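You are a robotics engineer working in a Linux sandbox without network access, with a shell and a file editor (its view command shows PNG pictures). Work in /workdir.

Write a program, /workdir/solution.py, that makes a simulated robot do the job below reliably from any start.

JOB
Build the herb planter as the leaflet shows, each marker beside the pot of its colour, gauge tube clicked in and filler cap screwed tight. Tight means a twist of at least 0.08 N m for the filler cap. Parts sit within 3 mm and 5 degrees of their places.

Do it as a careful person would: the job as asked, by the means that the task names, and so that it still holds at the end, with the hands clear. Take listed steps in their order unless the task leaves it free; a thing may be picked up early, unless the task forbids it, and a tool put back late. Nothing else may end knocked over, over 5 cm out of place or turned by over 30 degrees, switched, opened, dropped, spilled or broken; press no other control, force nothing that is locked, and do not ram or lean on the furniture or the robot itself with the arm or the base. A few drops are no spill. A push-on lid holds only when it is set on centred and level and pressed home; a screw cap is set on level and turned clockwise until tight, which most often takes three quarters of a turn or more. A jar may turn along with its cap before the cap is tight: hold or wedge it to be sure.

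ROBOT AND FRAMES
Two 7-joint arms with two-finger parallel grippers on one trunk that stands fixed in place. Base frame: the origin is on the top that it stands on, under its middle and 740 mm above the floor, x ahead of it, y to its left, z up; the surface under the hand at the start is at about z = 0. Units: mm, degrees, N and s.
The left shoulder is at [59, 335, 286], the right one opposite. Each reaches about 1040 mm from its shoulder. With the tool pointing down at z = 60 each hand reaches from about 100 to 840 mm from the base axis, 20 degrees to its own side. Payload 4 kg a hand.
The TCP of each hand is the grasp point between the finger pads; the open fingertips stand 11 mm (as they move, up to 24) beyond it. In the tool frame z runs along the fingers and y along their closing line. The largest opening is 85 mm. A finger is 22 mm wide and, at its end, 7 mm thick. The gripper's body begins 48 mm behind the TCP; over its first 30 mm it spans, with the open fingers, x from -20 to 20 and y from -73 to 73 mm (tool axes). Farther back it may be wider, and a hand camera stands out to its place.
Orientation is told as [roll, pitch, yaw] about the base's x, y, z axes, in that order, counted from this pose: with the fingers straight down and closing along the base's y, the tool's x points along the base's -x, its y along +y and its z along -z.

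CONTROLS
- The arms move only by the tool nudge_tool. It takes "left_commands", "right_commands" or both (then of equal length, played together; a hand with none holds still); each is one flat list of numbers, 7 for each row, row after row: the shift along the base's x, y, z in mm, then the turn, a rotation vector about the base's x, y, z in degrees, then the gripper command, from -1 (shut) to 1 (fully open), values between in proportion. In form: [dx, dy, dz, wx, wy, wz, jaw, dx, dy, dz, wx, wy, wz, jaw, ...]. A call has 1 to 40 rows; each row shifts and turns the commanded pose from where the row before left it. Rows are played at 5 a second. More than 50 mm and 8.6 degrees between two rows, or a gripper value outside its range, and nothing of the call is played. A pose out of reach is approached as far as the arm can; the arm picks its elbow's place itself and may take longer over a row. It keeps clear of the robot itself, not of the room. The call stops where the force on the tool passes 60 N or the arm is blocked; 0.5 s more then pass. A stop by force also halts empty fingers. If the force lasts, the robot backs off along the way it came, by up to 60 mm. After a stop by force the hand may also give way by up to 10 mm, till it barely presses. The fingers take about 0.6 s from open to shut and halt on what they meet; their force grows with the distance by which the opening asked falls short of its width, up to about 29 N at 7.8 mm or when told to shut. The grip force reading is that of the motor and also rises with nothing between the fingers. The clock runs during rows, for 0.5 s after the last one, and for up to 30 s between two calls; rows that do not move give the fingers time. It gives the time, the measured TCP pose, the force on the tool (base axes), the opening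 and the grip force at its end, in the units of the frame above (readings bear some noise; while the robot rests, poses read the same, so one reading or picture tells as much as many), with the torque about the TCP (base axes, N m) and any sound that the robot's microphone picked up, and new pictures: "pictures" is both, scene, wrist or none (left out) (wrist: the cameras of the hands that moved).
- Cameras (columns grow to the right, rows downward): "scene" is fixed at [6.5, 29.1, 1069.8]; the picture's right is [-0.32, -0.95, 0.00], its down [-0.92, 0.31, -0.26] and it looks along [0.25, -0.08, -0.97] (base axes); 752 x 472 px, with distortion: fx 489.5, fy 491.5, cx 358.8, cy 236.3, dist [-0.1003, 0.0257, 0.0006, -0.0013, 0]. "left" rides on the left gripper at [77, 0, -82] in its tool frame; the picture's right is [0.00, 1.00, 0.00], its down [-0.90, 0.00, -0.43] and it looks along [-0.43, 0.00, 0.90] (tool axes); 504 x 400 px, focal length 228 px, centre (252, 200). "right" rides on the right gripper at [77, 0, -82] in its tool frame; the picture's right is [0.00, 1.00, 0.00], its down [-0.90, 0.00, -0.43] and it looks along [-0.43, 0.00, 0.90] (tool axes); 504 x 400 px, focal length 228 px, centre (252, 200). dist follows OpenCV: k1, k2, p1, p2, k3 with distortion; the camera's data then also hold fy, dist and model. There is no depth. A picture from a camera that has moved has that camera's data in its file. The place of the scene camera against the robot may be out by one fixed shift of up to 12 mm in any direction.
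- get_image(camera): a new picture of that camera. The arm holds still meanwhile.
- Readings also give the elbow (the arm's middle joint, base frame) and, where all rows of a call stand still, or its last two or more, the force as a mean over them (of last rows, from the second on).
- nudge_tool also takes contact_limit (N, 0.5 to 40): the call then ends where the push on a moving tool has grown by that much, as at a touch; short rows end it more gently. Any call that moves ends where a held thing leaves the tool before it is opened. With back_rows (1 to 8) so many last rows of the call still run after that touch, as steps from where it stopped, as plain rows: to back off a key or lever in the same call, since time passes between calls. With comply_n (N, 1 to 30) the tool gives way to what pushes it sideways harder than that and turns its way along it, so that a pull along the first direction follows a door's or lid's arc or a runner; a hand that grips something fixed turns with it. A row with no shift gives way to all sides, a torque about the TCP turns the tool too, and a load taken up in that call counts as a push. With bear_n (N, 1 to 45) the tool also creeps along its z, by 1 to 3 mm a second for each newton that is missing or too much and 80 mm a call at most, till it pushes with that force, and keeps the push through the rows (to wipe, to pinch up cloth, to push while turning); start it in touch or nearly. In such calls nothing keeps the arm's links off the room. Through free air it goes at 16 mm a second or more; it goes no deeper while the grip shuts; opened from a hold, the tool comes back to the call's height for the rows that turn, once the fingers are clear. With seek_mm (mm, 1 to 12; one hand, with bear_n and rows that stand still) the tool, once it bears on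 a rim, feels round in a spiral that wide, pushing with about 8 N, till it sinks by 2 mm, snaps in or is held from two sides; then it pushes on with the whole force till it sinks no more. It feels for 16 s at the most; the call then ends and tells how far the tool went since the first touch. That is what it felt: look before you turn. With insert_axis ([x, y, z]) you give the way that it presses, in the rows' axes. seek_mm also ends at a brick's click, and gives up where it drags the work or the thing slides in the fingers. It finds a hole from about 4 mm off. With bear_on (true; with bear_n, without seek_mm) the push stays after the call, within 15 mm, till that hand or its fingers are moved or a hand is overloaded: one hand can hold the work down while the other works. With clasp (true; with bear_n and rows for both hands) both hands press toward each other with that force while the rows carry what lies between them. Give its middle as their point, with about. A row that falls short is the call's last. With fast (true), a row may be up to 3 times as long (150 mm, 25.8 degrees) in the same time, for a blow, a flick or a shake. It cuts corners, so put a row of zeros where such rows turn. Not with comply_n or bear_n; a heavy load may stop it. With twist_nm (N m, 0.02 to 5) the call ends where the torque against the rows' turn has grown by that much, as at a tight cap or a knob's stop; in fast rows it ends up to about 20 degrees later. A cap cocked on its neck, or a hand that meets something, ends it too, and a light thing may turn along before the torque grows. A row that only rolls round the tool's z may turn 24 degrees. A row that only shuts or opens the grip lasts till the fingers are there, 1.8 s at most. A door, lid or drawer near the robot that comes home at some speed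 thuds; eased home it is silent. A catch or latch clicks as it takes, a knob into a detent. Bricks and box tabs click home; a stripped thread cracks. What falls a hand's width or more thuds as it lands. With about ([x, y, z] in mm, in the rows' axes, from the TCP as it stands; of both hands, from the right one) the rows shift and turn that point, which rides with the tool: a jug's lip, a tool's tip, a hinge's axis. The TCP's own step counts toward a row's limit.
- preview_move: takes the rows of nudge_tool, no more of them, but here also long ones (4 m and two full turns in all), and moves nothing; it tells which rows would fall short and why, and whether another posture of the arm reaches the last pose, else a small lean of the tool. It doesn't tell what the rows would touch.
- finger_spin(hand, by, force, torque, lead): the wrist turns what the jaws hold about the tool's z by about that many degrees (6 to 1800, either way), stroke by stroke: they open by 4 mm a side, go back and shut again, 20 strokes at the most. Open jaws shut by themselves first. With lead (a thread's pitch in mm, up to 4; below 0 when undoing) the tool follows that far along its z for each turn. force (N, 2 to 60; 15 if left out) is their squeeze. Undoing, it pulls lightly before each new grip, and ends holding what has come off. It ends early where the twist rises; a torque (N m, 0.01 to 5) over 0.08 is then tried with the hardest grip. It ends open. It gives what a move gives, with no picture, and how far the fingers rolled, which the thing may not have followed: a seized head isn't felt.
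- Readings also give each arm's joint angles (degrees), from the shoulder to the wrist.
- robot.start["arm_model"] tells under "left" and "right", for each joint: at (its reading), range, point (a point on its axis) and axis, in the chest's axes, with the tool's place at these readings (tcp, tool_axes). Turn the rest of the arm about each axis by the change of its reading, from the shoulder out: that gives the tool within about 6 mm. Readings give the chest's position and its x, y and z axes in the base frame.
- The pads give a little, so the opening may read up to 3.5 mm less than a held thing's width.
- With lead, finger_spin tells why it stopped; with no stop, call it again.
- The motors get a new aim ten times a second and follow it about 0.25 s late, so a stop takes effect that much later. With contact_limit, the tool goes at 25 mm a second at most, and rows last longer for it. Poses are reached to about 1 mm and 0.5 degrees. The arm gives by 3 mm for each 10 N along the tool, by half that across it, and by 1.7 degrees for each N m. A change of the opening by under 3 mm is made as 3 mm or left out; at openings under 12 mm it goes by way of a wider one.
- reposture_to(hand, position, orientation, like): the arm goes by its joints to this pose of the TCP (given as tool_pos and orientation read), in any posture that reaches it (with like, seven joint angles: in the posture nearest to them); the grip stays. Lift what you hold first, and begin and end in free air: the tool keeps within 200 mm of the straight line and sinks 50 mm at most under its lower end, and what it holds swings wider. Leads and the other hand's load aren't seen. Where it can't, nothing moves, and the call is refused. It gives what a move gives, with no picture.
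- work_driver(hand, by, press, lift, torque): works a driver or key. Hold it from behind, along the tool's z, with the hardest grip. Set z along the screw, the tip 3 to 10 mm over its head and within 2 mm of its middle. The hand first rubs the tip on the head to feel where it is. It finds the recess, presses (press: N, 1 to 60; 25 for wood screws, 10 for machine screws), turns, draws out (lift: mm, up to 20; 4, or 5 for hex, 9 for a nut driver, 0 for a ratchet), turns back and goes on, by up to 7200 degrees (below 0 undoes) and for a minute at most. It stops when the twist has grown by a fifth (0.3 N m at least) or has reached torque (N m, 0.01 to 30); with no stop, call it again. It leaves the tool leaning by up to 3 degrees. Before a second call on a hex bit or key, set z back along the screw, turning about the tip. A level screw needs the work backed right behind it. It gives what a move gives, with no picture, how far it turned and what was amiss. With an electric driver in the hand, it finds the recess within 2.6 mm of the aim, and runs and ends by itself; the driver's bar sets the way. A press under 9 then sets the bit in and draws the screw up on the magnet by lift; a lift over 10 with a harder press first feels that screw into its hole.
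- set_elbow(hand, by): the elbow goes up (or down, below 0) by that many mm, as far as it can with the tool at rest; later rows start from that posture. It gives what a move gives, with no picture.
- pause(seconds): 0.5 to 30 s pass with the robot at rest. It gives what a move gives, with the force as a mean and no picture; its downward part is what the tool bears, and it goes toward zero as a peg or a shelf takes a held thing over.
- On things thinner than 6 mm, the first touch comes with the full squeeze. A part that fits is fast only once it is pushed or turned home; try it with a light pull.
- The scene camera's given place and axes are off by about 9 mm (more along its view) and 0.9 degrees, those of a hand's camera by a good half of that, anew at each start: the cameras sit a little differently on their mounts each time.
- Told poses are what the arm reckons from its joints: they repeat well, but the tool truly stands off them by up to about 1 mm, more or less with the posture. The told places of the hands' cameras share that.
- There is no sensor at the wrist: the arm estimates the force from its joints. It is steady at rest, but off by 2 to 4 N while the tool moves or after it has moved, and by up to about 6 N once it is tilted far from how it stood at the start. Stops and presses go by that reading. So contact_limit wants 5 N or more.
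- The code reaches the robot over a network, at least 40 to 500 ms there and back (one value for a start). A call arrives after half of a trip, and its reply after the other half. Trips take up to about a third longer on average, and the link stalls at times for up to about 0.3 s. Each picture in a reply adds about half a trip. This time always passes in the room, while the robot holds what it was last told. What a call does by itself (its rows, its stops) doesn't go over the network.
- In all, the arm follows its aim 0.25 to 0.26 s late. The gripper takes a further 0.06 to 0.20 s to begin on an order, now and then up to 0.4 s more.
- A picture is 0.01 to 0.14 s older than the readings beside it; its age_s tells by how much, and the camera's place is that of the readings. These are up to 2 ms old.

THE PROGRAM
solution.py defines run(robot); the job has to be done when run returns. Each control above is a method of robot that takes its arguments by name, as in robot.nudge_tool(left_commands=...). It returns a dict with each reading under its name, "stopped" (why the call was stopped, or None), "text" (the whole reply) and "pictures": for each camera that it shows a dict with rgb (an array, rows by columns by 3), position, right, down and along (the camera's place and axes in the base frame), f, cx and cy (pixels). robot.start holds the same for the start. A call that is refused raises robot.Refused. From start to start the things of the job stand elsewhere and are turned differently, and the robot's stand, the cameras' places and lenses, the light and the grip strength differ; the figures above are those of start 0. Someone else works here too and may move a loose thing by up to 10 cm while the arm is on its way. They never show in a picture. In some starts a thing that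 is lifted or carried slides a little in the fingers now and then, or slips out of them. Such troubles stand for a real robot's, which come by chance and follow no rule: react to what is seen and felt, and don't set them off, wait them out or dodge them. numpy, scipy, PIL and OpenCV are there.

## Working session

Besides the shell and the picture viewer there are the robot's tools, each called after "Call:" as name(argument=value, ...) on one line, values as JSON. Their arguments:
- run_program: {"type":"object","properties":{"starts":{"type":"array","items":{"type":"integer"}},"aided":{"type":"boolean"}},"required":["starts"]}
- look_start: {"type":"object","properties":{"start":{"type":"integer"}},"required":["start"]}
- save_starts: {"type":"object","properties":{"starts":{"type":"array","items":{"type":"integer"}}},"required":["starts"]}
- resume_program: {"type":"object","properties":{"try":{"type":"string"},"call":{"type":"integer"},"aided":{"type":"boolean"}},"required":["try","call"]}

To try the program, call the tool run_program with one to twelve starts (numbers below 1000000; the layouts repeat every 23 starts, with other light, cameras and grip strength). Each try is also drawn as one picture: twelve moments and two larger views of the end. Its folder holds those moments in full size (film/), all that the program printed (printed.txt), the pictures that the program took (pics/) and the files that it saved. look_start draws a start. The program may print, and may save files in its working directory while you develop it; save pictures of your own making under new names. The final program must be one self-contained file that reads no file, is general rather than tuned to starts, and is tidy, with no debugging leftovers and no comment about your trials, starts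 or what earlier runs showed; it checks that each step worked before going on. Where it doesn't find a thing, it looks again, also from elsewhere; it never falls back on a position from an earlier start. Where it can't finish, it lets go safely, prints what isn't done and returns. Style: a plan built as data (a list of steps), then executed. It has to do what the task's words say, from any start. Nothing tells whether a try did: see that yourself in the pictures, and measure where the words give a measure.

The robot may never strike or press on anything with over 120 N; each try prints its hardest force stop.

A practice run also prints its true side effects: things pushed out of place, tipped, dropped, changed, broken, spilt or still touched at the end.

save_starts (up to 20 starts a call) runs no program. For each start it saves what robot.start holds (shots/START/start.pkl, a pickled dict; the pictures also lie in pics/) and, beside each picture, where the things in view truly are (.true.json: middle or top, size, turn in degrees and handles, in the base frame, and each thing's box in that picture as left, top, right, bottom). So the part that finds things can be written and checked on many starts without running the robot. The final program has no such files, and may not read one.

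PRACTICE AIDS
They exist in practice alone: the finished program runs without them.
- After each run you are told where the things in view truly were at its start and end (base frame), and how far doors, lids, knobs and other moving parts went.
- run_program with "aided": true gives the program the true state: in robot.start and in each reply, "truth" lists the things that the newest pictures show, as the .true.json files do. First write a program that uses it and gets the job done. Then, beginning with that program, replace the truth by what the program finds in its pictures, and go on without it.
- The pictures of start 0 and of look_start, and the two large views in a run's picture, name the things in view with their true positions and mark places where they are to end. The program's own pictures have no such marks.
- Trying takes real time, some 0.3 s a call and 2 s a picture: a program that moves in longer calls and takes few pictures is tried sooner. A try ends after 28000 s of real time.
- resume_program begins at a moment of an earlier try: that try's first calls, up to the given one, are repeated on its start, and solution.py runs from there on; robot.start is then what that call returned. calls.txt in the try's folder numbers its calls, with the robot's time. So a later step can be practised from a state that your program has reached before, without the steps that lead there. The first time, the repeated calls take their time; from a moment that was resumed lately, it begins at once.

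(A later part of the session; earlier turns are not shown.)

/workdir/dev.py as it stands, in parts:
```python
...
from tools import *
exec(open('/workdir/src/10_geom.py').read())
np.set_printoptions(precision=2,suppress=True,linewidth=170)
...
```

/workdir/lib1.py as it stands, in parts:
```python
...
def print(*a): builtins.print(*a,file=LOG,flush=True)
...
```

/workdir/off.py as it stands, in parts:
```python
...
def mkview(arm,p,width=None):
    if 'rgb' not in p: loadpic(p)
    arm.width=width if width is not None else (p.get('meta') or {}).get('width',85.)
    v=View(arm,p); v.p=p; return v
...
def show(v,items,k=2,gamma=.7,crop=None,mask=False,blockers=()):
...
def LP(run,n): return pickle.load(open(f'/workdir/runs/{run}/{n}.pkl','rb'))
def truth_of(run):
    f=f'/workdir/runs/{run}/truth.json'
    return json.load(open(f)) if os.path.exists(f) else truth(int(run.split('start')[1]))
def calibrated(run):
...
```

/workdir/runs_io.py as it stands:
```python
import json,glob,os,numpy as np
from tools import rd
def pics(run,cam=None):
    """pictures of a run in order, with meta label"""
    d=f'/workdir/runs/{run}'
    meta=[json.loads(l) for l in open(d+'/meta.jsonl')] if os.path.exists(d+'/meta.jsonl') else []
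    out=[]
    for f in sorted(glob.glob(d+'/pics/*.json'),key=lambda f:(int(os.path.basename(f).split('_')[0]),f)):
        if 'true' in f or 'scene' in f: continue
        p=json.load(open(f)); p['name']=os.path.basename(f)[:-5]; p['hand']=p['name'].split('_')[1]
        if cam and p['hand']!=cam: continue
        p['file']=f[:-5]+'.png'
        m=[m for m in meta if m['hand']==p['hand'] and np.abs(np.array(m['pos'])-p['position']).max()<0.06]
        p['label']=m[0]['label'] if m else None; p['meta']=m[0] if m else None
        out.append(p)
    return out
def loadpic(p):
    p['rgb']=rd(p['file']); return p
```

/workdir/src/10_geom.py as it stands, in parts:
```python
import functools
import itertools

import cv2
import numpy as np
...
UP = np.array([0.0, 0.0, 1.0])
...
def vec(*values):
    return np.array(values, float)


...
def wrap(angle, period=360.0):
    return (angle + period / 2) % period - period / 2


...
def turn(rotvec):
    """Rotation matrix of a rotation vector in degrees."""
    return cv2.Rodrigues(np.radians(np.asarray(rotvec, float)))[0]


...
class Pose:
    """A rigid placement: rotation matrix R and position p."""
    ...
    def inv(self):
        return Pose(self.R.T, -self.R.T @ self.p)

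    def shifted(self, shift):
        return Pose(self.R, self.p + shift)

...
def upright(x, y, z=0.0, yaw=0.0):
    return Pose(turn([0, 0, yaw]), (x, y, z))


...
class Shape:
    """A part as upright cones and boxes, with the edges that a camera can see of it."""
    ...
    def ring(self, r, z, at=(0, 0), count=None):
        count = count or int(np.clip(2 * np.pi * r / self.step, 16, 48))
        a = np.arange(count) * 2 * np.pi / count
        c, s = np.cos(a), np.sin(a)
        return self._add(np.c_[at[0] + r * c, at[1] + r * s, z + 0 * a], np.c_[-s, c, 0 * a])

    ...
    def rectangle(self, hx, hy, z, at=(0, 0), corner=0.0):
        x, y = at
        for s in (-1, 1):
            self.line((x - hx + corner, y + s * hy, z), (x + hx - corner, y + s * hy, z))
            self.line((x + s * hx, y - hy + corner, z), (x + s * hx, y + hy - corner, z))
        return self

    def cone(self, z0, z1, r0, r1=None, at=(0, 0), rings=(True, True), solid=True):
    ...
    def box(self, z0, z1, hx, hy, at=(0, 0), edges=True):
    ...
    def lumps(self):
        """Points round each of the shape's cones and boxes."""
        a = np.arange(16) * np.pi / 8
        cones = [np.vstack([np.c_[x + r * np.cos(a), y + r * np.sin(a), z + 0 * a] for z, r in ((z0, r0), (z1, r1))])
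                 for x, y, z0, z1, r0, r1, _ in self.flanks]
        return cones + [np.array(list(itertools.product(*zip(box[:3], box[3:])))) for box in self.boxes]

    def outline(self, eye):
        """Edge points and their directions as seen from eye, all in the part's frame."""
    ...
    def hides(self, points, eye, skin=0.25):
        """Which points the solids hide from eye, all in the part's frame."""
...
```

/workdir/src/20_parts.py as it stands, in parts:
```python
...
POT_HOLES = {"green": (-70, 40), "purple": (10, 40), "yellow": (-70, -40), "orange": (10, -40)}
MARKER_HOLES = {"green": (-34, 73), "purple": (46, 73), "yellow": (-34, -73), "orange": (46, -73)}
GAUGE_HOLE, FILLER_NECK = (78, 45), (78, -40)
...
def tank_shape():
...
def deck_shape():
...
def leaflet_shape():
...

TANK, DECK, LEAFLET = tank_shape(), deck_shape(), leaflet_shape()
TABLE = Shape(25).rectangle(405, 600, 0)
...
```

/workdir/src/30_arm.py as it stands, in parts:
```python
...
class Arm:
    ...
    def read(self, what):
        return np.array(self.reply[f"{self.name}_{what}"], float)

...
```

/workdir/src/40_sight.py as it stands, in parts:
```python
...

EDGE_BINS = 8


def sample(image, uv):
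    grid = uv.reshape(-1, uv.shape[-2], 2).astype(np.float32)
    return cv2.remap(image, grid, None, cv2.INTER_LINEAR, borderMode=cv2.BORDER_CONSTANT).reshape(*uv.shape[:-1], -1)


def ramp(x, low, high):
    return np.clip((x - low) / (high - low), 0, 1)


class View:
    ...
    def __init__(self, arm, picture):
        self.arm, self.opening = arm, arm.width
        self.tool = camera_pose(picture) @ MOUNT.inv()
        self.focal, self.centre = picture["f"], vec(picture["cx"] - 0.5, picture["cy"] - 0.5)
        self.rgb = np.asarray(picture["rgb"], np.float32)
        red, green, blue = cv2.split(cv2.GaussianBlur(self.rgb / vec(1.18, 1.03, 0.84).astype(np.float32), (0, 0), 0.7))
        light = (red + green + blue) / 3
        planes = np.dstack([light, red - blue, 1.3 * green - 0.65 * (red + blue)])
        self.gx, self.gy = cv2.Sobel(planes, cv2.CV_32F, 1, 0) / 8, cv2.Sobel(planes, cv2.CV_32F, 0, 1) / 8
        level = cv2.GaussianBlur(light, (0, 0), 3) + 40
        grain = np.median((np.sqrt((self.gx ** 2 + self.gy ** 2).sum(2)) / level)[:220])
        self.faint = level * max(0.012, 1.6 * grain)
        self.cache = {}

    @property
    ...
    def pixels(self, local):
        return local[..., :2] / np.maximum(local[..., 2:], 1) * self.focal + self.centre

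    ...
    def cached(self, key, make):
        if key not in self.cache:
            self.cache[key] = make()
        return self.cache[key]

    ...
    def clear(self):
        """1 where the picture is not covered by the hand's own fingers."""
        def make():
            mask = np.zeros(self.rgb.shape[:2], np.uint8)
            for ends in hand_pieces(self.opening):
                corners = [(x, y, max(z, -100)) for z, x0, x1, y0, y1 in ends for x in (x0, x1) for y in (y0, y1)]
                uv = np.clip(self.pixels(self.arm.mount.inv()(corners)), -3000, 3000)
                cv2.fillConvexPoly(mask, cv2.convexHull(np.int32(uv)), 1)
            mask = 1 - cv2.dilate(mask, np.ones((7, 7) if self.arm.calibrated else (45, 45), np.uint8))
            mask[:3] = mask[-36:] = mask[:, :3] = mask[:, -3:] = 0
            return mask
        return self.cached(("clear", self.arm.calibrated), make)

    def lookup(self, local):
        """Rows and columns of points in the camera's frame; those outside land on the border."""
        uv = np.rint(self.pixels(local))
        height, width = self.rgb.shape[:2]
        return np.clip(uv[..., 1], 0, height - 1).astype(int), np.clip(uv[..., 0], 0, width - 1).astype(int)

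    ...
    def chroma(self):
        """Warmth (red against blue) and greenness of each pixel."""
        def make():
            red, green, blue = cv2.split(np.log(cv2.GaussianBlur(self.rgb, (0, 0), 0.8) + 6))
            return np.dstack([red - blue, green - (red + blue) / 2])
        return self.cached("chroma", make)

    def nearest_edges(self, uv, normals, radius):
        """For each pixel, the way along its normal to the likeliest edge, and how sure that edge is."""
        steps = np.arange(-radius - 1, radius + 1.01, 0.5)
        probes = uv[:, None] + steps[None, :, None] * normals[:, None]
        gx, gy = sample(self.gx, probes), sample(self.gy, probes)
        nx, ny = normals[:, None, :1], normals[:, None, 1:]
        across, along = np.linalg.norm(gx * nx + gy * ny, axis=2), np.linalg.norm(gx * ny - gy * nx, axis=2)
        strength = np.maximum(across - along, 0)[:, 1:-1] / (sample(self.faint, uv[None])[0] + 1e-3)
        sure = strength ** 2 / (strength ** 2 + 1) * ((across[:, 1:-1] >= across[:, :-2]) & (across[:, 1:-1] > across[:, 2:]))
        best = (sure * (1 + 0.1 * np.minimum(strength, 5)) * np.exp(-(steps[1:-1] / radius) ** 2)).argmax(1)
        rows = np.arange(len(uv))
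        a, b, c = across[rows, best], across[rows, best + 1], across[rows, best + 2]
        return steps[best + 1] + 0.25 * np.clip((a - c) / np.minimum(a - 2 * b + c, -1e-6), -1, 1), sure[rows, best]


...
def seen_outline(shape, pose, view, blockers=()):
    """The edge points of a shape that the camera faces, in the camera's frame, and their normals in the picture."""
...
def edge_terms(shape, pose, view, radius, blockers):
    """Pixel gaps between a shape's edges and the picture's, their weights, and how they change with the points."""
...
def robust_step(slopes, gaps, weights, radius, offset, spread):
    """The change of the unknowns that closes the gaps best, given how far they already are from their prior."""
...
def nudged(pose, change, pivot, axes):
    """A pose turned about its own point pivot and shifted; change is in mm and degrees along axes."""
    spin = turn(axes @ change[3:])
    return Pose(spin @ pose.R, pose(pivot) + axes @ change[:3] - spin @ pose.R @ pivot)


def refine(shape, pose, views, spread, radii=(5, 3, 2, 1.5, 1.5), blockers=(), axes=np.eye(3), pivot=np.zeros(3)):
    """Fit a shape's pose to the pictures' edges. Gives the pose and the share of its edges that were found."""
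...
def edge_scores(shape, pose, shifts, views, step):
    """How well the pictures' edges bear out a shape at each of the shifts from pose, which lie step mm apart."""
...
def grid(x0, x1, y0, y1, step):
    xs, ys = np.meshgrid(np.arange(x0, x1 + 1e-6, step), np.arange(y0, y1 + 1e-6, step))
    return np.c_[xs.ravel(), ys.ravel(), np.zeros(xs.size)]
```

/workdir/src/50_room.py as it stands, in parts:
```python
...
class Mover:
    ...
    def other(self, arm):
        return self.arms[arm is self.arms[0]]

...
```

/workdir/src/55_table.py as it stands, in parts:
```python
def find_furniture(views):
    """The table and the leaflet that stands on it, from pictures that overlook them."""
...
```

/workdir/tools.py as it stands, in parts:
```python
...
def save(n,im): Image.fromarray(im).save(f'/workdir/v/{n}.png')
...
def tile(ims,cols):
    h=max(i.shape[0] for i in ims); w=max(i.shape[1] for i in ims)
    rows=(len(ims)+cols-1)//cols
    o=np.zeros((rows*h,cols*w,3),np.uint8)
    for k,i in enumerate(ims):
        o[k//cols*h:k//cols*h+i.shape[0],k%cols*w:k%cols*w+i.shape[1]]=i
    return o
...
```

View /workdir/v/a.png

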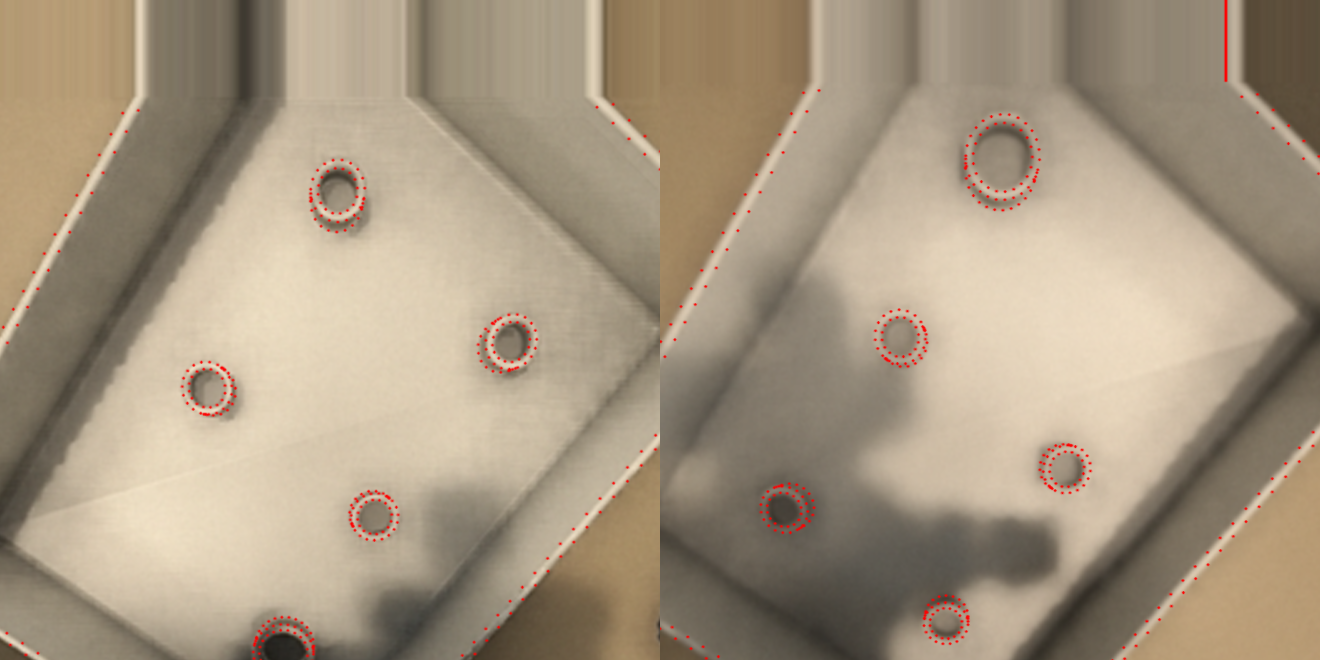

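```bash
cd /workdir && python3 - <<'E'
s=open('/workdir/src/20_parts.py').read()
s=s[:s.index('TANK, DECK, LEAFLET =')]
s+='''def circle(r, z, count=8):
    a = np.arange(count) * 2 * np.pi / count
    return np.c_[r * np.cos(a), r * np.sin(a), z + 0 * a]


def on_axis(*heights):
    return np.outer(heights, UP)


@dataclass(eq=False)
class Kind:
    """What is known of a sort of part. Its frame has its origin under its foot and z up along it."""
    name: str
    shape: Shape
    core: float                 # height of the point by which it is looked for
    spots: np.ndarray           # points that show its colour
    step: float = 2.5           # mm between the places tried in a search
    period: float = 0           # turn about z after which it looks the same; 0 if round
    lying: tuple = ()           # (tilt, height of the core) of each way it may lie

    @property
    def pivot(self):
        return UP * self.core


LEAFLET = leaflet_shape()
TABLE = Shape(25).rectangle(405, 600, 0)
TANK = Kind("tank", tank_shape(), 60, circle(70, 60, 12), 6, 360)
DECK = Kind("deck", deck_shape(), 12, vec(*[(x, y, 12) for x in (-105, -30, 50, 105) for y in (-62, 0, 62)]), 6, 360)
RACK = Kind("rack", Shape(6).box(0, 20, 125, 20), 20, vec(*[(x, y, 20) for x in range(-105, 106, 30) for y in (-13, 13)]), 5, 180)
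WICK = Kind("wick", Shape(2.5).cone(0, 45, 6), 30, on_axis(15, 25, 35, 42), 2, lying=((90, 6),))
FLOAT = Kind("float", Shape(2.5).cone(0, 20, 9).cone(20, 25, 9, 3, rings=(False, False))
             .cone(25, 80, 2.9, rings=(False, True)), 58, on_axis(40, 50, 60, 70, 77), 2, lying=((92, 7.5),))
CAP = Kind("filler cap", Shape(3).cone(0, 15.5, 20), 8, circle(13, 12), 3)
TUBE = Kind("gauge tube", Shape(2.5).cone(0, 7, 10.5, rings=(True, False)).cone(7, 11, 14.7)
            .cone(11, 56, 10, rings=(False, False)).cone(56, 65, 10.5), 33, on_axis(4, 9, 20, 33, 45, 60), lying=((94.4, 13),))
POT = Kind("pot", Shape(4).cone(0, 27, 20.5, 23.1, rings=(True, False)).cone(27, 46, 29).ring(26, 46),
           30, circle(27.5, 45, 12), 3)
DOME = Kind("dome", Shape(3).cone(0, 34.5, 24.4, rings=(True, False), solid=False)
            .cone(34.5, 44.5, 24.4, 15.5, rings=(False, False), solid=False).cone(45, 57, 7),
            25, np.vstack([circle(14, 20, 6), on_axis(50, 56)]))
MARKER = Kind("marker", Shape(2).cone(0, 15, 2.7, rings=(True, False)).cone(15, 18, 5.5)
              .cone(18, 38, 2.7, rings=(False, False)).box(38, 55, 15, 2.5), 46,
              vec((-10, 0, 47), (10, 0, 47), (0, 0, 42), (0, 0, 52), (0, 0, 28), (0, 0, 16)), 2, 180, ((94, 3.5),))
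'''
open('/workdir/src/20_parts.py','w').write(s)
s=open('/workdir/src/10_geom.py').read()
s=s.replace("import itertools\n","import itertools\nfrom dataclasses import dataclass\n",1)
open('/workdir/src/10_geom.py','w').write(s)
s=open('/workdir/src/40_sight.py').read()
s=s.replace('''    def nearest_edges(''','''    def colour_map(self, colour):
        """How well each pixel fits a colour, from 0 to 1; the table's own colour sets the white."""
        def make():
            warm, green = cv2.split(self.chroma() - (self.arm.tint - TABLE_TINT).astype(np.float32))
            if colour == "pale":
                return (1 - ramp(warm, 0.09, 0.17)) * ramp(warm, -0.3, -0.2) * (1 - ramp(np.abs(green), 0.06, 0.12))
            if colour == "felt":
                around = cv2.medianBlur(np.uint8(np.clip(128 + 400 * warm, 0, 255)), 41) / np.float32(400) - 0.32
                return ((0.3 + 0.7 * ramp(np.abs(around - warm), 0.01, 0.05)) * (1 - ramp(np.abs(warm - 0.1), 0.08, 0.16))
                        * (1 - ramp(np.abs(green), 0.06, 0.12)))
            hue, near, weak, strong = HUES[colour]
            off = np.abs(wrap(np.degrees(np.arctan2(green, warm)) - hue))
            return ramp(np.hypot(warm, green), weak, strong) * (1 - ramp(off, near, 2 * near))
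        return self.cached(colour, make)

    def without(self, placed_shapes):
        """The same view with whatever these shapes cover left out."""
        mask = self.clear.copy()
        for shape, pose in placed_shapes:
            for lump in shape.lumps():
                local = self.camera.inv()(pose(lump))
                if local[:, 2].min() > 20:
                    hull = cv2.convexHull(np.int32(np.clip(self.pixels(local), -3000, 3000)))
                    cv2.fillConvexPoly(mask, hull, 0)
                    cv2.polylines(mask, [hull], True, 0, 3)
        view = copy.copy(self)
        view.narrowed = mask
        return view

    def nearest_edges(''')
s=s.replace('''        return self.cached(("clear", self.arm.calibrated), make)''','''        return self.cached(("clear", self.arm.calibrated), make) if self.narrowed is None else self.narrowed''')
s=s.replace("        self.cache = {}\n","        self.cache, self.narrowed = {}, None\n")
s=s.replace("EDGE_BINS = 8\n",'''EDGE_BINS = 8
TABLE_TINT = vec(0.19, 0.02)
# hue in the plane of warmth and greenness, its leeway, and the saturation from which it begins and is full
HUES = {"green": (85, 25, 0.1, 0.2), "purple": (-105, 20, 0.1, 0.2), "yellow": (18, 6.5, 0.3, 0.5),
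        "orange": (-3, 6, 0.4, 0.55), "red": (-17, 7, 0.28, 0.5), "blue": (180, 25, 0.25, 0.45),
        "wood": (4, 9, 0.26, 0.33)}
''')
open('/workdir/src/40_sight.py','w').write(s)
s=open('/workdir/src/10_geom.py').read()
s=s.replace("import functools\n","import copy\nimport functools\n",1)
open('/workdir/src/10_geom.py','w').write(s)
E
cat > src/45_search.py <<'E'


# ---------------------------------------------------------------- looking for parts

def colour_scores(colour, points, shifts, views):
    """How well the pictures show a colour at the points, for each of the shifts."""
    total, count = np.zeros(len(shifts)), np.zeros(len(shifts))
    for view in views:
        camera = view.camera
        where = view.lookup(camera.inv()(points)[None] + (shifts @ camera.R)[:, None])
        shown = view.clear[where]
        total += (view.colour_map(colour)[where] * shown).mean(1)
        count += shown.mean(1)
    return total / (count + 0.1)


def judge(kind, colour, pose, views, blockers=()):
    """How surely a part is at this pose, from 0 to 1."""
    found = total = 0.0
    for view in views:
        _, _, gaps, weights = edge_terms(kind.shape, pose, view, 2, blockers)
        found += (weights * np.exp(-(gaps / 1.5) ** 2)).sum()
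        total += len(gaps)
    tint = colour_scores(colour, pose(kind.spots), np.zeros((1, 3)), views)[0]
    return found / (total + 12) * float(ramp(tint, 0.1, 0.7))


def resting_poses(kind, standing=True, lying=False):
    """Ways that a part may rest, in groups that differ by a turn only, each with its core over the origin."""
    ways = [(0, kind.core, kind.period)] if standing else []
    ways += [(tilt, height, 360) for tilt, height in kind.lying if lying]
    reach = np.linalg.norm(np.vstack(kind.shape.lumps()) - kind.pivot, axis=1)
    for tilt, height, period in ways:
        stride = np.degrees(1.5 * kind.step / np.median(reach[reach > np.median(reach) - 1e-6]))
        spins = [turn([0, 0, yaw]) @ turn([tilt, 0, 0]) for yaw in np.arange(0, max(period, 1), min(stride, 15))]
        yield [Pose(R, UP * height - R @ kind.pivot) for R in spins]


def search(kind, colour, views, places, count=1, standing=True, lying=False, blockers=()):
    """The likeliest poses of a part whose core is over one of the places, best first, each with its score."""
    rough = []
    for group in resting_poses(kind, standing, lying):
        telling = group[0](kind.spots if len(group) == 1 else kind.pivot[None])
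        near = places[colour_scores(colour, telling, places, views) > 0.35]
        for pose in group:
            tints = colour_scores(colour, pose(kind.spots), near, views)
            shifts, tints = near[tints > 0.35], tints[tints > 0.35]
            if len(shifts):
                scores = edge_scores(kind.shape, pose, shifts, views, kind.step) * np.sqrt(tints)
                rough += [(scores[i], pose, shifts[i]) for i in np.argsort(-scores)[:40 * count]]
    picked = []
    for _, pose, shift in sorted(rough, key=lambda entry: -entry[0]):
        if len(picked) < 3 + 3 * count and not any(
                np.linalg.norm(shift - near) < 5 * kind.step and np.trace(pose.R @ other.R.T) > 2.7 for other, near in picked):
            picked.append((pose, shift))
    results = []
    for pose, shift in picked:
        spin = 8 if kind.period or pose.tilt > 1 else 0
        pose, _ = refine(kind.shape, pose.shifted(shift), views, (4, 4, 2, 0, 0, spin), (4, 3, 2, 1.5), blockers, pivot=kind.pivot)
        results.append((judge(kind, colour, pose, views, blockers), pose))
    distinct = []
    for score, pose in sorted(results, key=lambda entry: -entry[0]):
        if all(np.linalg.norm(pose(kind.pivot) - other(kind.pivot)) > 7 * kind.step for _, other in distinct):
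            distinct.append((score, pose))
    return distinct
E
sed -i 's/TANK,/TANK.shape,/g' off.py
cat > b6.py <<'E'
from off import *
COLS=list(POT_HOLES)
def detect(run):
    arms,vs=calibrated(run)
    table,leaflet,_=find_furniture([v for v in vs if v.p['label']=='park'])
    vs=[v for v in vs if v.p['label']=='survey']
    fix=[(LEAFLET,leaflet)]+[(Shape().cone(0,130,50).cone(130,260,50),upright(60,s*330)) for s in (-1,1)]+[(Shape().cone(0,100,52).box(60,125,98,28,(-8,0)),Pose())]
    found=[]; T=truth_of(run)
    for kind,col,n in [(TANK,'pale',1),(DECK,'pale',1),(RACK,'wood',2)]+[(POT,c,1) for c in COLS]+[(CAP,'blue',1),(FLOAT,'red',1),(DOME,'pale',4),(TUBE,'pale',1)]+[(MARKER,c,1) for c in COLS]+[(WICK,'felt',4)]:
        t0=time.time()
        ws=[v.without(fix+[(k.shape,p) for k,p in found if k is not RACK]) for v in vs]
        pl=grid(-380,380,-580,580,kind.step)+table.p
        r=search(kind,col,ws,pl,n,standing=kind is not TUBE,lying=kind in (TUBE,MARKER))
        out=[]
        for s,p in r[:n]:
            found.append((kind,p)); c=p(UP*np.vstack(kind.shape.lumps())[:,2].max()/2)
            t=min(T,key=lambda t:np.hypot(*(c-t['centre'])[:2])); e=c-t['centre']
            out.append('%.2f '%s+('e(%.1f %.1f z%.1f)'%(e[0],e[1],p.p[2])+(' dyaw %.1f'%wrap(p.yaw-t['yaw'],kind.period) if kind.period else '') if np.hypot(*e[:2])<20 else str(c.round())+' %.0f'%p.yaw))
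        print('  %-10s %-6s %.1fs'%(kind.name,col,time.time()-t0),' | '.join(out),'  next',[round(s,2) for s,_ in r[n:n+2]])
    return vs,found
if __name__=='__main__':
  for run in sys.argv[1:]:
    print(run); vs,found=detect(run)
  save('a',tile([show(v,[(k.shape,p) for k,p in found],1.5,1)[:380] for v in vs[1:9:2]],2))
E
python3 b6.py 012_start17 012_start0 012_start4
```

```text
012_start17
  tank       pale   37.7s 0.66 e(0.9 0.7 z-0.7) dyaw 0.3   next [np.float64(0.42), np.float64(0.23)]
  deck       pale   6.1s 0.81 e(0.5 -0.4 z-1.0) dyaw 0.6   next [np.float64(0.42), np.float64(0.42)]
  rack       wood   1.3s 0.57 [480. 429.  10.] 90 | 0.36 e(-3.4 11.6 z-0.6) dyaw 0.0   next [np.float64(0.36), np.float64(0.28)]
  pot        green  0.7s 0.65 e(1.3 0.1 z0.6)   next []
  pot        purple 0.6s 0.67 e(0.2 -0.3 z-1.0)   next []
  pot        yellow 0.6s 0.76 e(1.4 0.9 z1.4)   next []
  pot        orange 0.6s 0.76 e(0.5 0.5 z-0.3)   next [np.float64(0.11)]
  filler cap blue   0.4s 0.86 [487. 182.   7.] -0   next []
  float      red    0.6s 0.67 e(1.2 -0.8 z2.0)   next []
  dome       pale   1.0s 0.63 e(0.9 0.8 z0.7) | 0.57 e(0.9 0.9 z1.0) | 0.55 e(0.7 0.5 z0.2) | 0.50 e(1.8 1.0 z0.7)   next [np.float64(0.4), np.float64(0.24)]
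  gauge tube pale   6.7s 0.51 [475.  79.  12.] 120   next [np.float64(0.48), np.float64(0.26)]
  marker     green  0.7s 0.74 e(0.8 0.8 z0.1) dyaw -0.2   next []
  marker     purple 1.0s 0.73 e(0.6 0.7 z-0.7) dyaw 0.1   next []
  marker     yellow 1.1s 0.77 e(0.8 0.8 z-0.1) dyaw -0.6   next []
  marker     orange 1.6s 0.72 e(1.0 1.1 z-0.9) dyaw 2.6   next [np.float64(0.31), np.float64(0.25)]
  wick       felt   1.1s 0.69 e(1.1 0.6 z1.4) | 0.57 e(1.8 0.1 z0.7) | 0.53 e(3.2 0.1 z-0.0) | 0.52 e(1.6 0.1 z1.6)   next [np.float64(0.23), np.float64(0.2)]
012_start0
  tank       pale   33.7s 0.72 e(-0.1 -0.3 z0.1) dyaw 0.0   next [np.float64(0.41), np.float64(0.26)]
  deck       pale   5.0s 0.89 e(-0.8 -0.7 z-0.4) dyaw -0.1   next [np.float64(0.56), np.float64(0.3)]
  rack       wood   1.3s 0.50 [472. 143.  11.] 90 | 0.45 [ 420. -548.   11.] 99   next [np.float64(0.44), np.float64(0.38)]
  pot        green  0.8s 0.69 e(0.1 -0.2 z0.2)   next [np.float64(0.09), np.float64(0.09)]
  pot        purple 0.6s 0.69 e(0.8 0.1 z0.5)   next []
  pot        yellow 0.6s 0.78 e(0.1 -0.0 z0.9)   next []
  pot        orange 0.5s 0.71 e(0.6 -0.8 z1.0)   next []
  filler cap blue   0.4s 0.87 [ 445. -122.    8.] -0   next []
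  float      red    0.6s 0.78 [ 434. -607.   42.] 0   next []
  dome       pale   1.1s 0.63 [205.  20.  30.] -0 | 0.57 e(1.1 -0.2 z1.5) | 0.54 e(-0.3 -0.6 z1.5) | 0.54 e(0.1 -1.1 z1.7)   next [np.float64(0.36), np.float64(0.29)]
  gauge tube pale   3.8s 0.56 [ 439. -220.   13.] -70   next [np.float64(0.42), np.float64(0.34)]
  marker     green  0.6s 0.72 e(-0.1 -0.0 z0.3) dyaw -0.2   next []
  marker     purple 0.7s 0.67 e(0.7 -0.3 z4.4) dyaw 0.3   next []
  marker     yellow 0.9s 0.74 e(0.1 0.1 z0.6) dyaw -0.2   next []
  marker     orange 1.2s 0.71 [403. 208.  27.] 94   next []
  wick       felt   0.9s 0.70 e(0.3 -0.2 z1.0) | 0.67 e(0.4 0.3 z1.4) | 0.65 e(0.6 -0.4 z0.5) | 0.31 e(-0.6 0.1 z1.5)   next [np.float64(0.24), np.float64(0.21)]
012_start4
  tank       pale   33.8s 0.74 e(-0.2 0.7 z-0.1) dyaw -0.3   next [np.float64(0.44), np.float64(0.39)]
  deck       pale   3.9s 0.87 e(-0.3 0.5 z0.0) dyaw -0.4   next [np.float64(0.33), np.float64(0.3)]
  rack       wood   1.2s 0.46 [ 438. -527.   11.] 97 | 0.41 [476. 139.  11.] 91   next [np.float64(0.37), np.float64(0.34)]
  pot        green  0.6s 0.68 e(0.8 0.9 z0.0)   next []
  pot        purple 0.5s 0.59 e(2.1 -0.4 z2.7)   next []
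  pot        yellow 0.5s 0.72 e(-0.7 -0.5 z1.4)   next []
  pot        orange 0.5s 0.64 e(-0.5 0.4 z0.6)   next [np.float64(0.05)]
  filler cap blue   0.4s 0.90 [ 477. -184.    7.] -0   next []
  float      red    0.5s 0.78 [ 450. -586.   42.] 0   next []
  dome       pale   0.9s 0.49 e(-1.7 -2.0 z1.6) | 0.46 e(-3.0 -0.6 z0.6) | 0.45 e(-3.5 -2.8 z-0.1) | 0.43 [400. 274.  29.] -0   next [np.float64(0.26), np.float64(0.25)]
  gauge tube pale   2.7s 0.54 [ 445. -276.   13.] 145   next [np.float64(0.38), np.float64(0.31)]
  marker     green  1.0s 0.60 e(1.7 3.6 z-3.7) dyaw 0.7   next []
  marker     purple 0.5s 0.54 e(-0.0 2.9 z-0.5) dyaw -7.7   next []
  marker     yellow 1.4s 0.52 e(1.6 0.9 z6.8) dyaw 4.9   next []
  marker     orange 0.9s 0.64 [618. 144.  27.] 51   next []
  wick       felt   0.8s 0.68 e(-0.1 0.0 z1.5) | 0.66 e(0.3 -0.1 z1.0) | 0.66 e(-0.2 0.7 z0.9) | 0.64 e(0.1 0.7 z-0.2)   next [np.float64(0.27), np.float64(0.24)]
```

View /workdir/v/a.png

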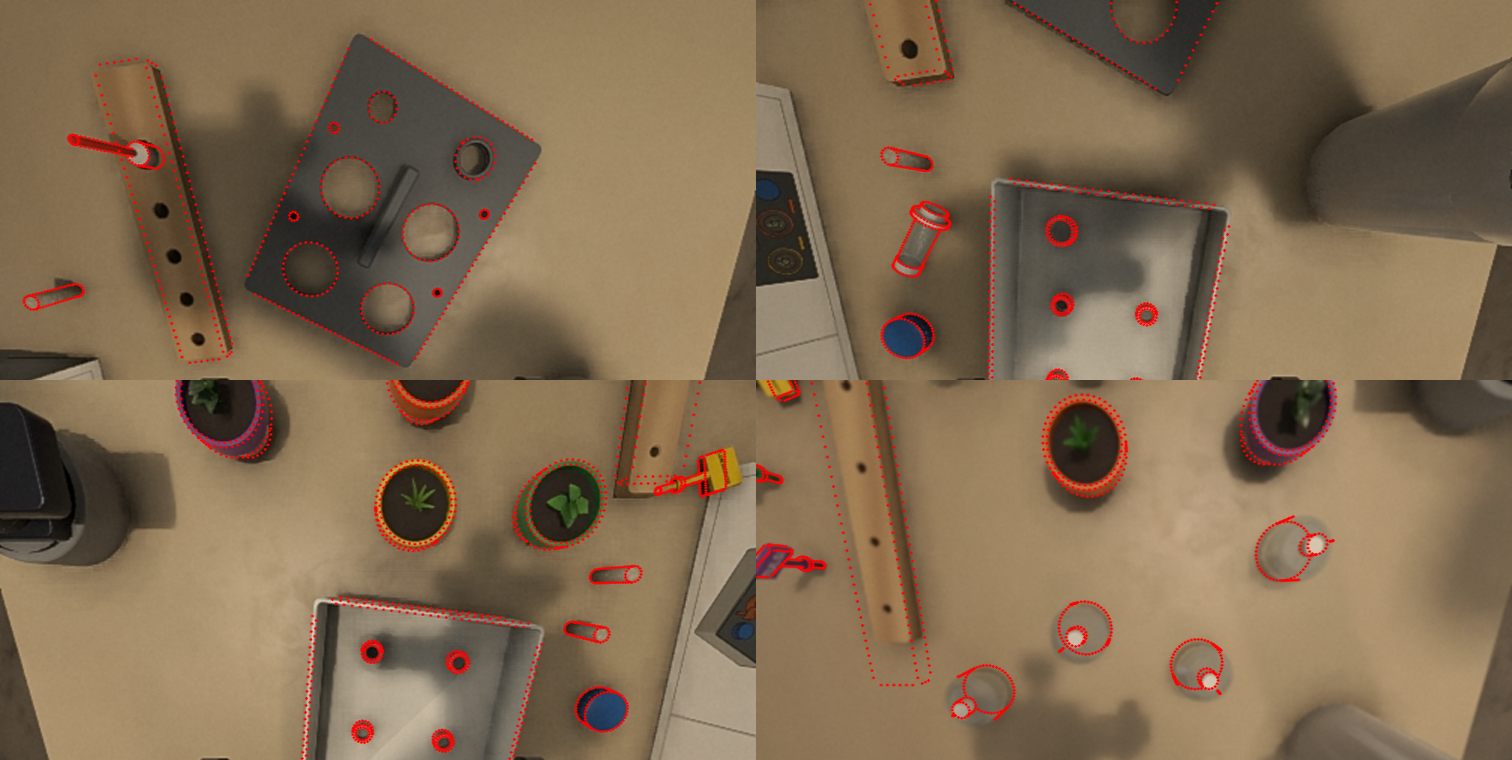

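```bash
cd /workdir && cat > dims.py <<'E'
from off import *
def fitdims(build,g0,gs,insts,radii=(4,3,2,1.5,1.5,1.5),name=''):
    """insts: list of [pose, views, spread6]"""
    g0=vec(*g0); g=g0.copy(); gs=np.maximum(vec(*gs),1e-3); n=len(g)
    offs=np.zeros(n+6*len(insts)); sp=np.r_[gs,np.concatenate([np.maximum(vec(*i[2]),1e-3) for i in insts])]
    for r in radii:
        sh=build(g); alt=[build(g+1e-4*np.eye(n)[k]) for k in range(n)]
        R,G,W=[],[],[]
        for j,(pose,views,_) in enumerate(insts):
            for v in views:
                cam=v.camera; eye=pose.inv()(cam.p); P,T=sh.outline(eye); keep=~sh.hides(P,eye)
                pts,nr=seen_outline(sh,pose,v); k2=v.clear[v.lookup(pts)]>0
                if not k2.any(): continue
                pts,nr=pts[k2],nr[k2]; gap,w=v.nearest_edges(v.pixels(pts),nr,r)
                sl=v.focal/pts[:,2:]*np.c_[nr,-(nr*pts[:,:2]).sum(1)/pts[:,2]]@cam.R.T
                row=np.zeros((len(pts),len(sp)))
                for k,a in enumerate(alt):
                    Pa=a.outline(eye)[0]
                    if len(Pa)==len(P): row[:,k]=(((Pa-P)[keep][k2]@pose.R.T)*sl).sum(1)/1e-4
                row[:,n+6*j:n+6*j+6]=np.c_[sl,np.radians(np.cross(cam(pts)-pose.p,sl))]
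                R.append(row);G.append(gap);W.append(w*(200/np.median(pts[:,2]))**2)
        R,G,W=np.vstack(R),np.concatenate(G),np.concatenate(W)
        st=robust_step(R,G,W,r,offs,sp); offs+=st; g=g+st[:n]
        for j,i in enumerate(insts): i[0]=nudged(i[0],st[n+6*j:n+6*j+6],np.zeros(3),np.eye(3))
    print(name,g,'res',np.median(np.abs(G-R@st)[W>.3*W.mean()]).round(2))
    return g
E
cat > b7.py <<'E'
from dims import *
arms,vs=calibrated('012_start0'); sv=[v for v in vs if v.p['label'] in('survey','calib')]
def L(*names,run='004_start0'):
    out=[]
    for n in names:
        p=LP(run,n); out.append(mkview(arms[p['hand']],p,85.))
    return out
def tank(g):
    s=Shape(6).rectangle(g[0],g[1],60,corner=8).rectangle(g[0]-g[2],g[1]-g[2],60,corner=8).rectangle(g[3],g[4],0,corner=8)
    for side in (-1,1): s.box(0,60,1.5,88,(side*113.5,0),False).box(0,60,115,1.5,(0,side*86.5),False)
    s.step=3
    for at in POT_HOLES.values(): s.cone(4,g[5],g[6],at=at,rings=(False,False)).ring(g[6],g[5],at,20).ring(g[7],g[5],at,16).ring(g[6],g[8],at,20)
    s.cone(4,g[9],g[10],at=GAUGE_HOLE,rings=(False,False)).ring(g[10],g[9],GAUGE_HOLE,24).ring(g[11],g[9],GAUGE_HOLE,20).ring(g[10],g[8],GAUGE_HOLE,24)
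    return s
P9=[p for p in pics('009_start0') if p['label']]
fitdims(tank,[115,88,3,115,88,14,9.3,6.8,4,14,12.7,10.2],[.5,.5,.5,1,1,2,1,1,1,2,1,1],[[arms['right'].T,[v],(3,3,2,0,0,1)] for v in L(*[f'tank{k}' for k in [0,1,2,3,4,5,6,7,'c0','c1']])+[mkview(arms['right'],P9[0])]+[v for v in sv if v.p['label']=='calib']],(2,2,1.5,1.5,1.5),name='tank')
def deck(g):
    s=Shape(5).rectangle(g[0],g[1],g[2],corner=8)
    for at in POT_HOLES.values(): s.ring(g[3],g[2],at,30)
    for at in MARKER_HOLES.values(): s.ring(g[4],g[2],at,10)
    return s.ring(g[5],g[2],GAUGE_HOLE,24).cone(12,g[6],g[7],at=FILLER_NECK,rings=(False,True)).ring(g[8],g[6],FILLER_NECK,24).box(12,32,45,6,edges=False)
fitdims(deck,[115,88,12,24.8,3.8,11.4,22,16,12],[1]*9,[[upright(196.9,-535.9,0,8.15),L(*[f'deck{k}' for k in range(5)])+sv,(3,3,0,0,0,1)]],name='deck')
S=(3,3,0,0,0,0)
fitdims(lambda g:Shape(2.5).cone(g[0],g[1],g[2]),[0,45,6],[2]*3,[[upright(*w),sv+(L('wick0') if i==0 else []),S] for i,w in enumerate([(453,-386),(364,-363),(563,-534)])],name='wick')
fitdims(lambda g:Shape(3).cone(0,g[0],g[1],rings=(False,False)).ring(g[2],g[0],count=30).ring(g[1],g[3],count=30),[15.5,20,20,0],[2]*4,[[upright(445,-122),sv+L('cap0','cap1'),S]],name='cap')
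pot=lambda g:Shape(4).cone(0,g[0],g[1],g[2],rings=(True,False)).cone(g[0],g[3],g[4]).ring(g[5],g[3])
I=[[upright(*w),sv+(L('po0','po1') if i==0 else []),S] for i,w in enumerate([(358,115),(358,-13),(136,125),(112,-72)])]
g=fitdims(pot,[27,20.5,23.1,46,29,26],[2]*6,I,name='pot'); ims=[show(v,[(pot(g),I[0][0])],2.5,crop=130) for v in L('po1')]
dome=lambda g:Shape(3).cone(0,g[0],g[1],solid=False).cone(g[0],g[2],g[1],g[3],rings=(False,False),solid=False).cone(g[4],g[5],g[6])
I=[[upright(*w),sv+L('do0','do1'),S] for i,w in enumerate([(221,182),(380,299),(554,161),(205,20)])]
g=fitdims(dome,[34.5,24.4,44.5,15.5,45,57,7],[2]*7,I,name='dome'); v=L('do1')[0]; ims+=[show(v,[(dome(g),min(I,key=lambda i:np.linalg.norm(i[0].p-v.tool.p))[0])],2.5,1,crop=130)]
tube=lambda g:Shape(2.5).cone(0,g[0],g[1],rings=(True,False)).cone(g[0],g[2],g[3]).cone(g[2],g[4],g[5],rings=(False,False)).cone(g[4],g[6],g[7])
R=turn([0,0,-70])@turn([94.4,0,0]); I=[[Pose(R,vec(439,-220,13)-R@(33*UP)),sv+L('tube0','tube1'),(3,3,3,3,3,5)]]
g=fitdims(tube,[7,10.5,11,14.7,56,10,65,10.5],[2]*8,I,name='tube'); print(I[0][0](33*UP),I[0][0].tilt,I[0][0].p); ims+=[show(v,[(tube(g),I[0][0])],2.5,1,crop=130) for v in L('tube1')]
mk=lambda g:Shape(2).cone(0,g[0],g[1],rings=(True,False)).cone(g[0],g[2],g[3]).cone(g[2],g[4],g[1],rings=(False,False)).box(g[4],g[5],g[6],g[7])
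I=[[upright(*w),sv+L('mg0','mg1'),(3,3,0,0,0,5)] for w in [(445,70,0,-3),(449,-41,0,-2),(403,208,0,94)]]
g=fitdims(mk,[15,2.7,18,5.5,38,55,15,2.5],[1.5]*8,I,name='marker'); ims+=[show(v,[(mk(g),I[0][0])],4,1,crop=81) for v in L('mg1')]
fl=lambda g:Shape(2.5).cone(g[0]-20,g[0],g[1],rings=(False,True)).cone(g[0],g[2],g[1],3,rings=(False,False)).cone(g[2],g[3],g[4],rings=(False,True))
fitdims(fl,[24,9,29,84,2.9],[2]*5,[[upright(434,-607),sv+L('float0','float1'),S]],name='float')
rk=lambda g:Shape(6).box(0,g[0],g[1],g[2])
fitdims(rk,[20,115,17],[5,20,5],[[upright(470,135,0,90),sv,(9,20,0,0,0,3)]],(14,10,8,6,4,3,2,2),name='rackL'); fitdims(rk,[20,125,22],[5,20,5],[[upright(420,-548,0,99),sv,(9,20,0,0,0,3)]],(14,10,8,6,4,3,2,2),name='rackR')
save('a',tile(ims,4))
E
python3 b7.py
```

```text
tank [114.89  87.92   2.64 115.    87.89  15.88   9.39   6.55   4.96  16.19  12.86  10.01] res 0.25
deck [114.94  87.94  11.7   24.73   3.42  11.27  21.67  14.83  12.08] res 0.29
wick [ 2.37 44.44  5.99] res 0.29
cap [15.25 20.32 19.7   1.35] res 0.25
pot [28.37 19.69 25.6  46.17 28.54 25.21] res 0.35
dome [36.46 24.22 44.47 15.47 44.34 57.    6.18] res 0.42
tube [ 6.45  9.   10.24 14.69 56.15 10.36 63.73 10.6 ] res 0.37
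[ 438.16 -221.03   13.23] 95.22353968018952 [ 469.08 -209.9    16.23]
marker [16.8   2.83 17.22  5.49 37.44 54.42 14.78  2.42] res 0.42
float [23.1   9.01 29.   83.63  2.77] res 0.16
rackL [ 18.88 110.82  15.68] res 0.4
rackR [ 13.66 124.64  24.74] res 0.26
```

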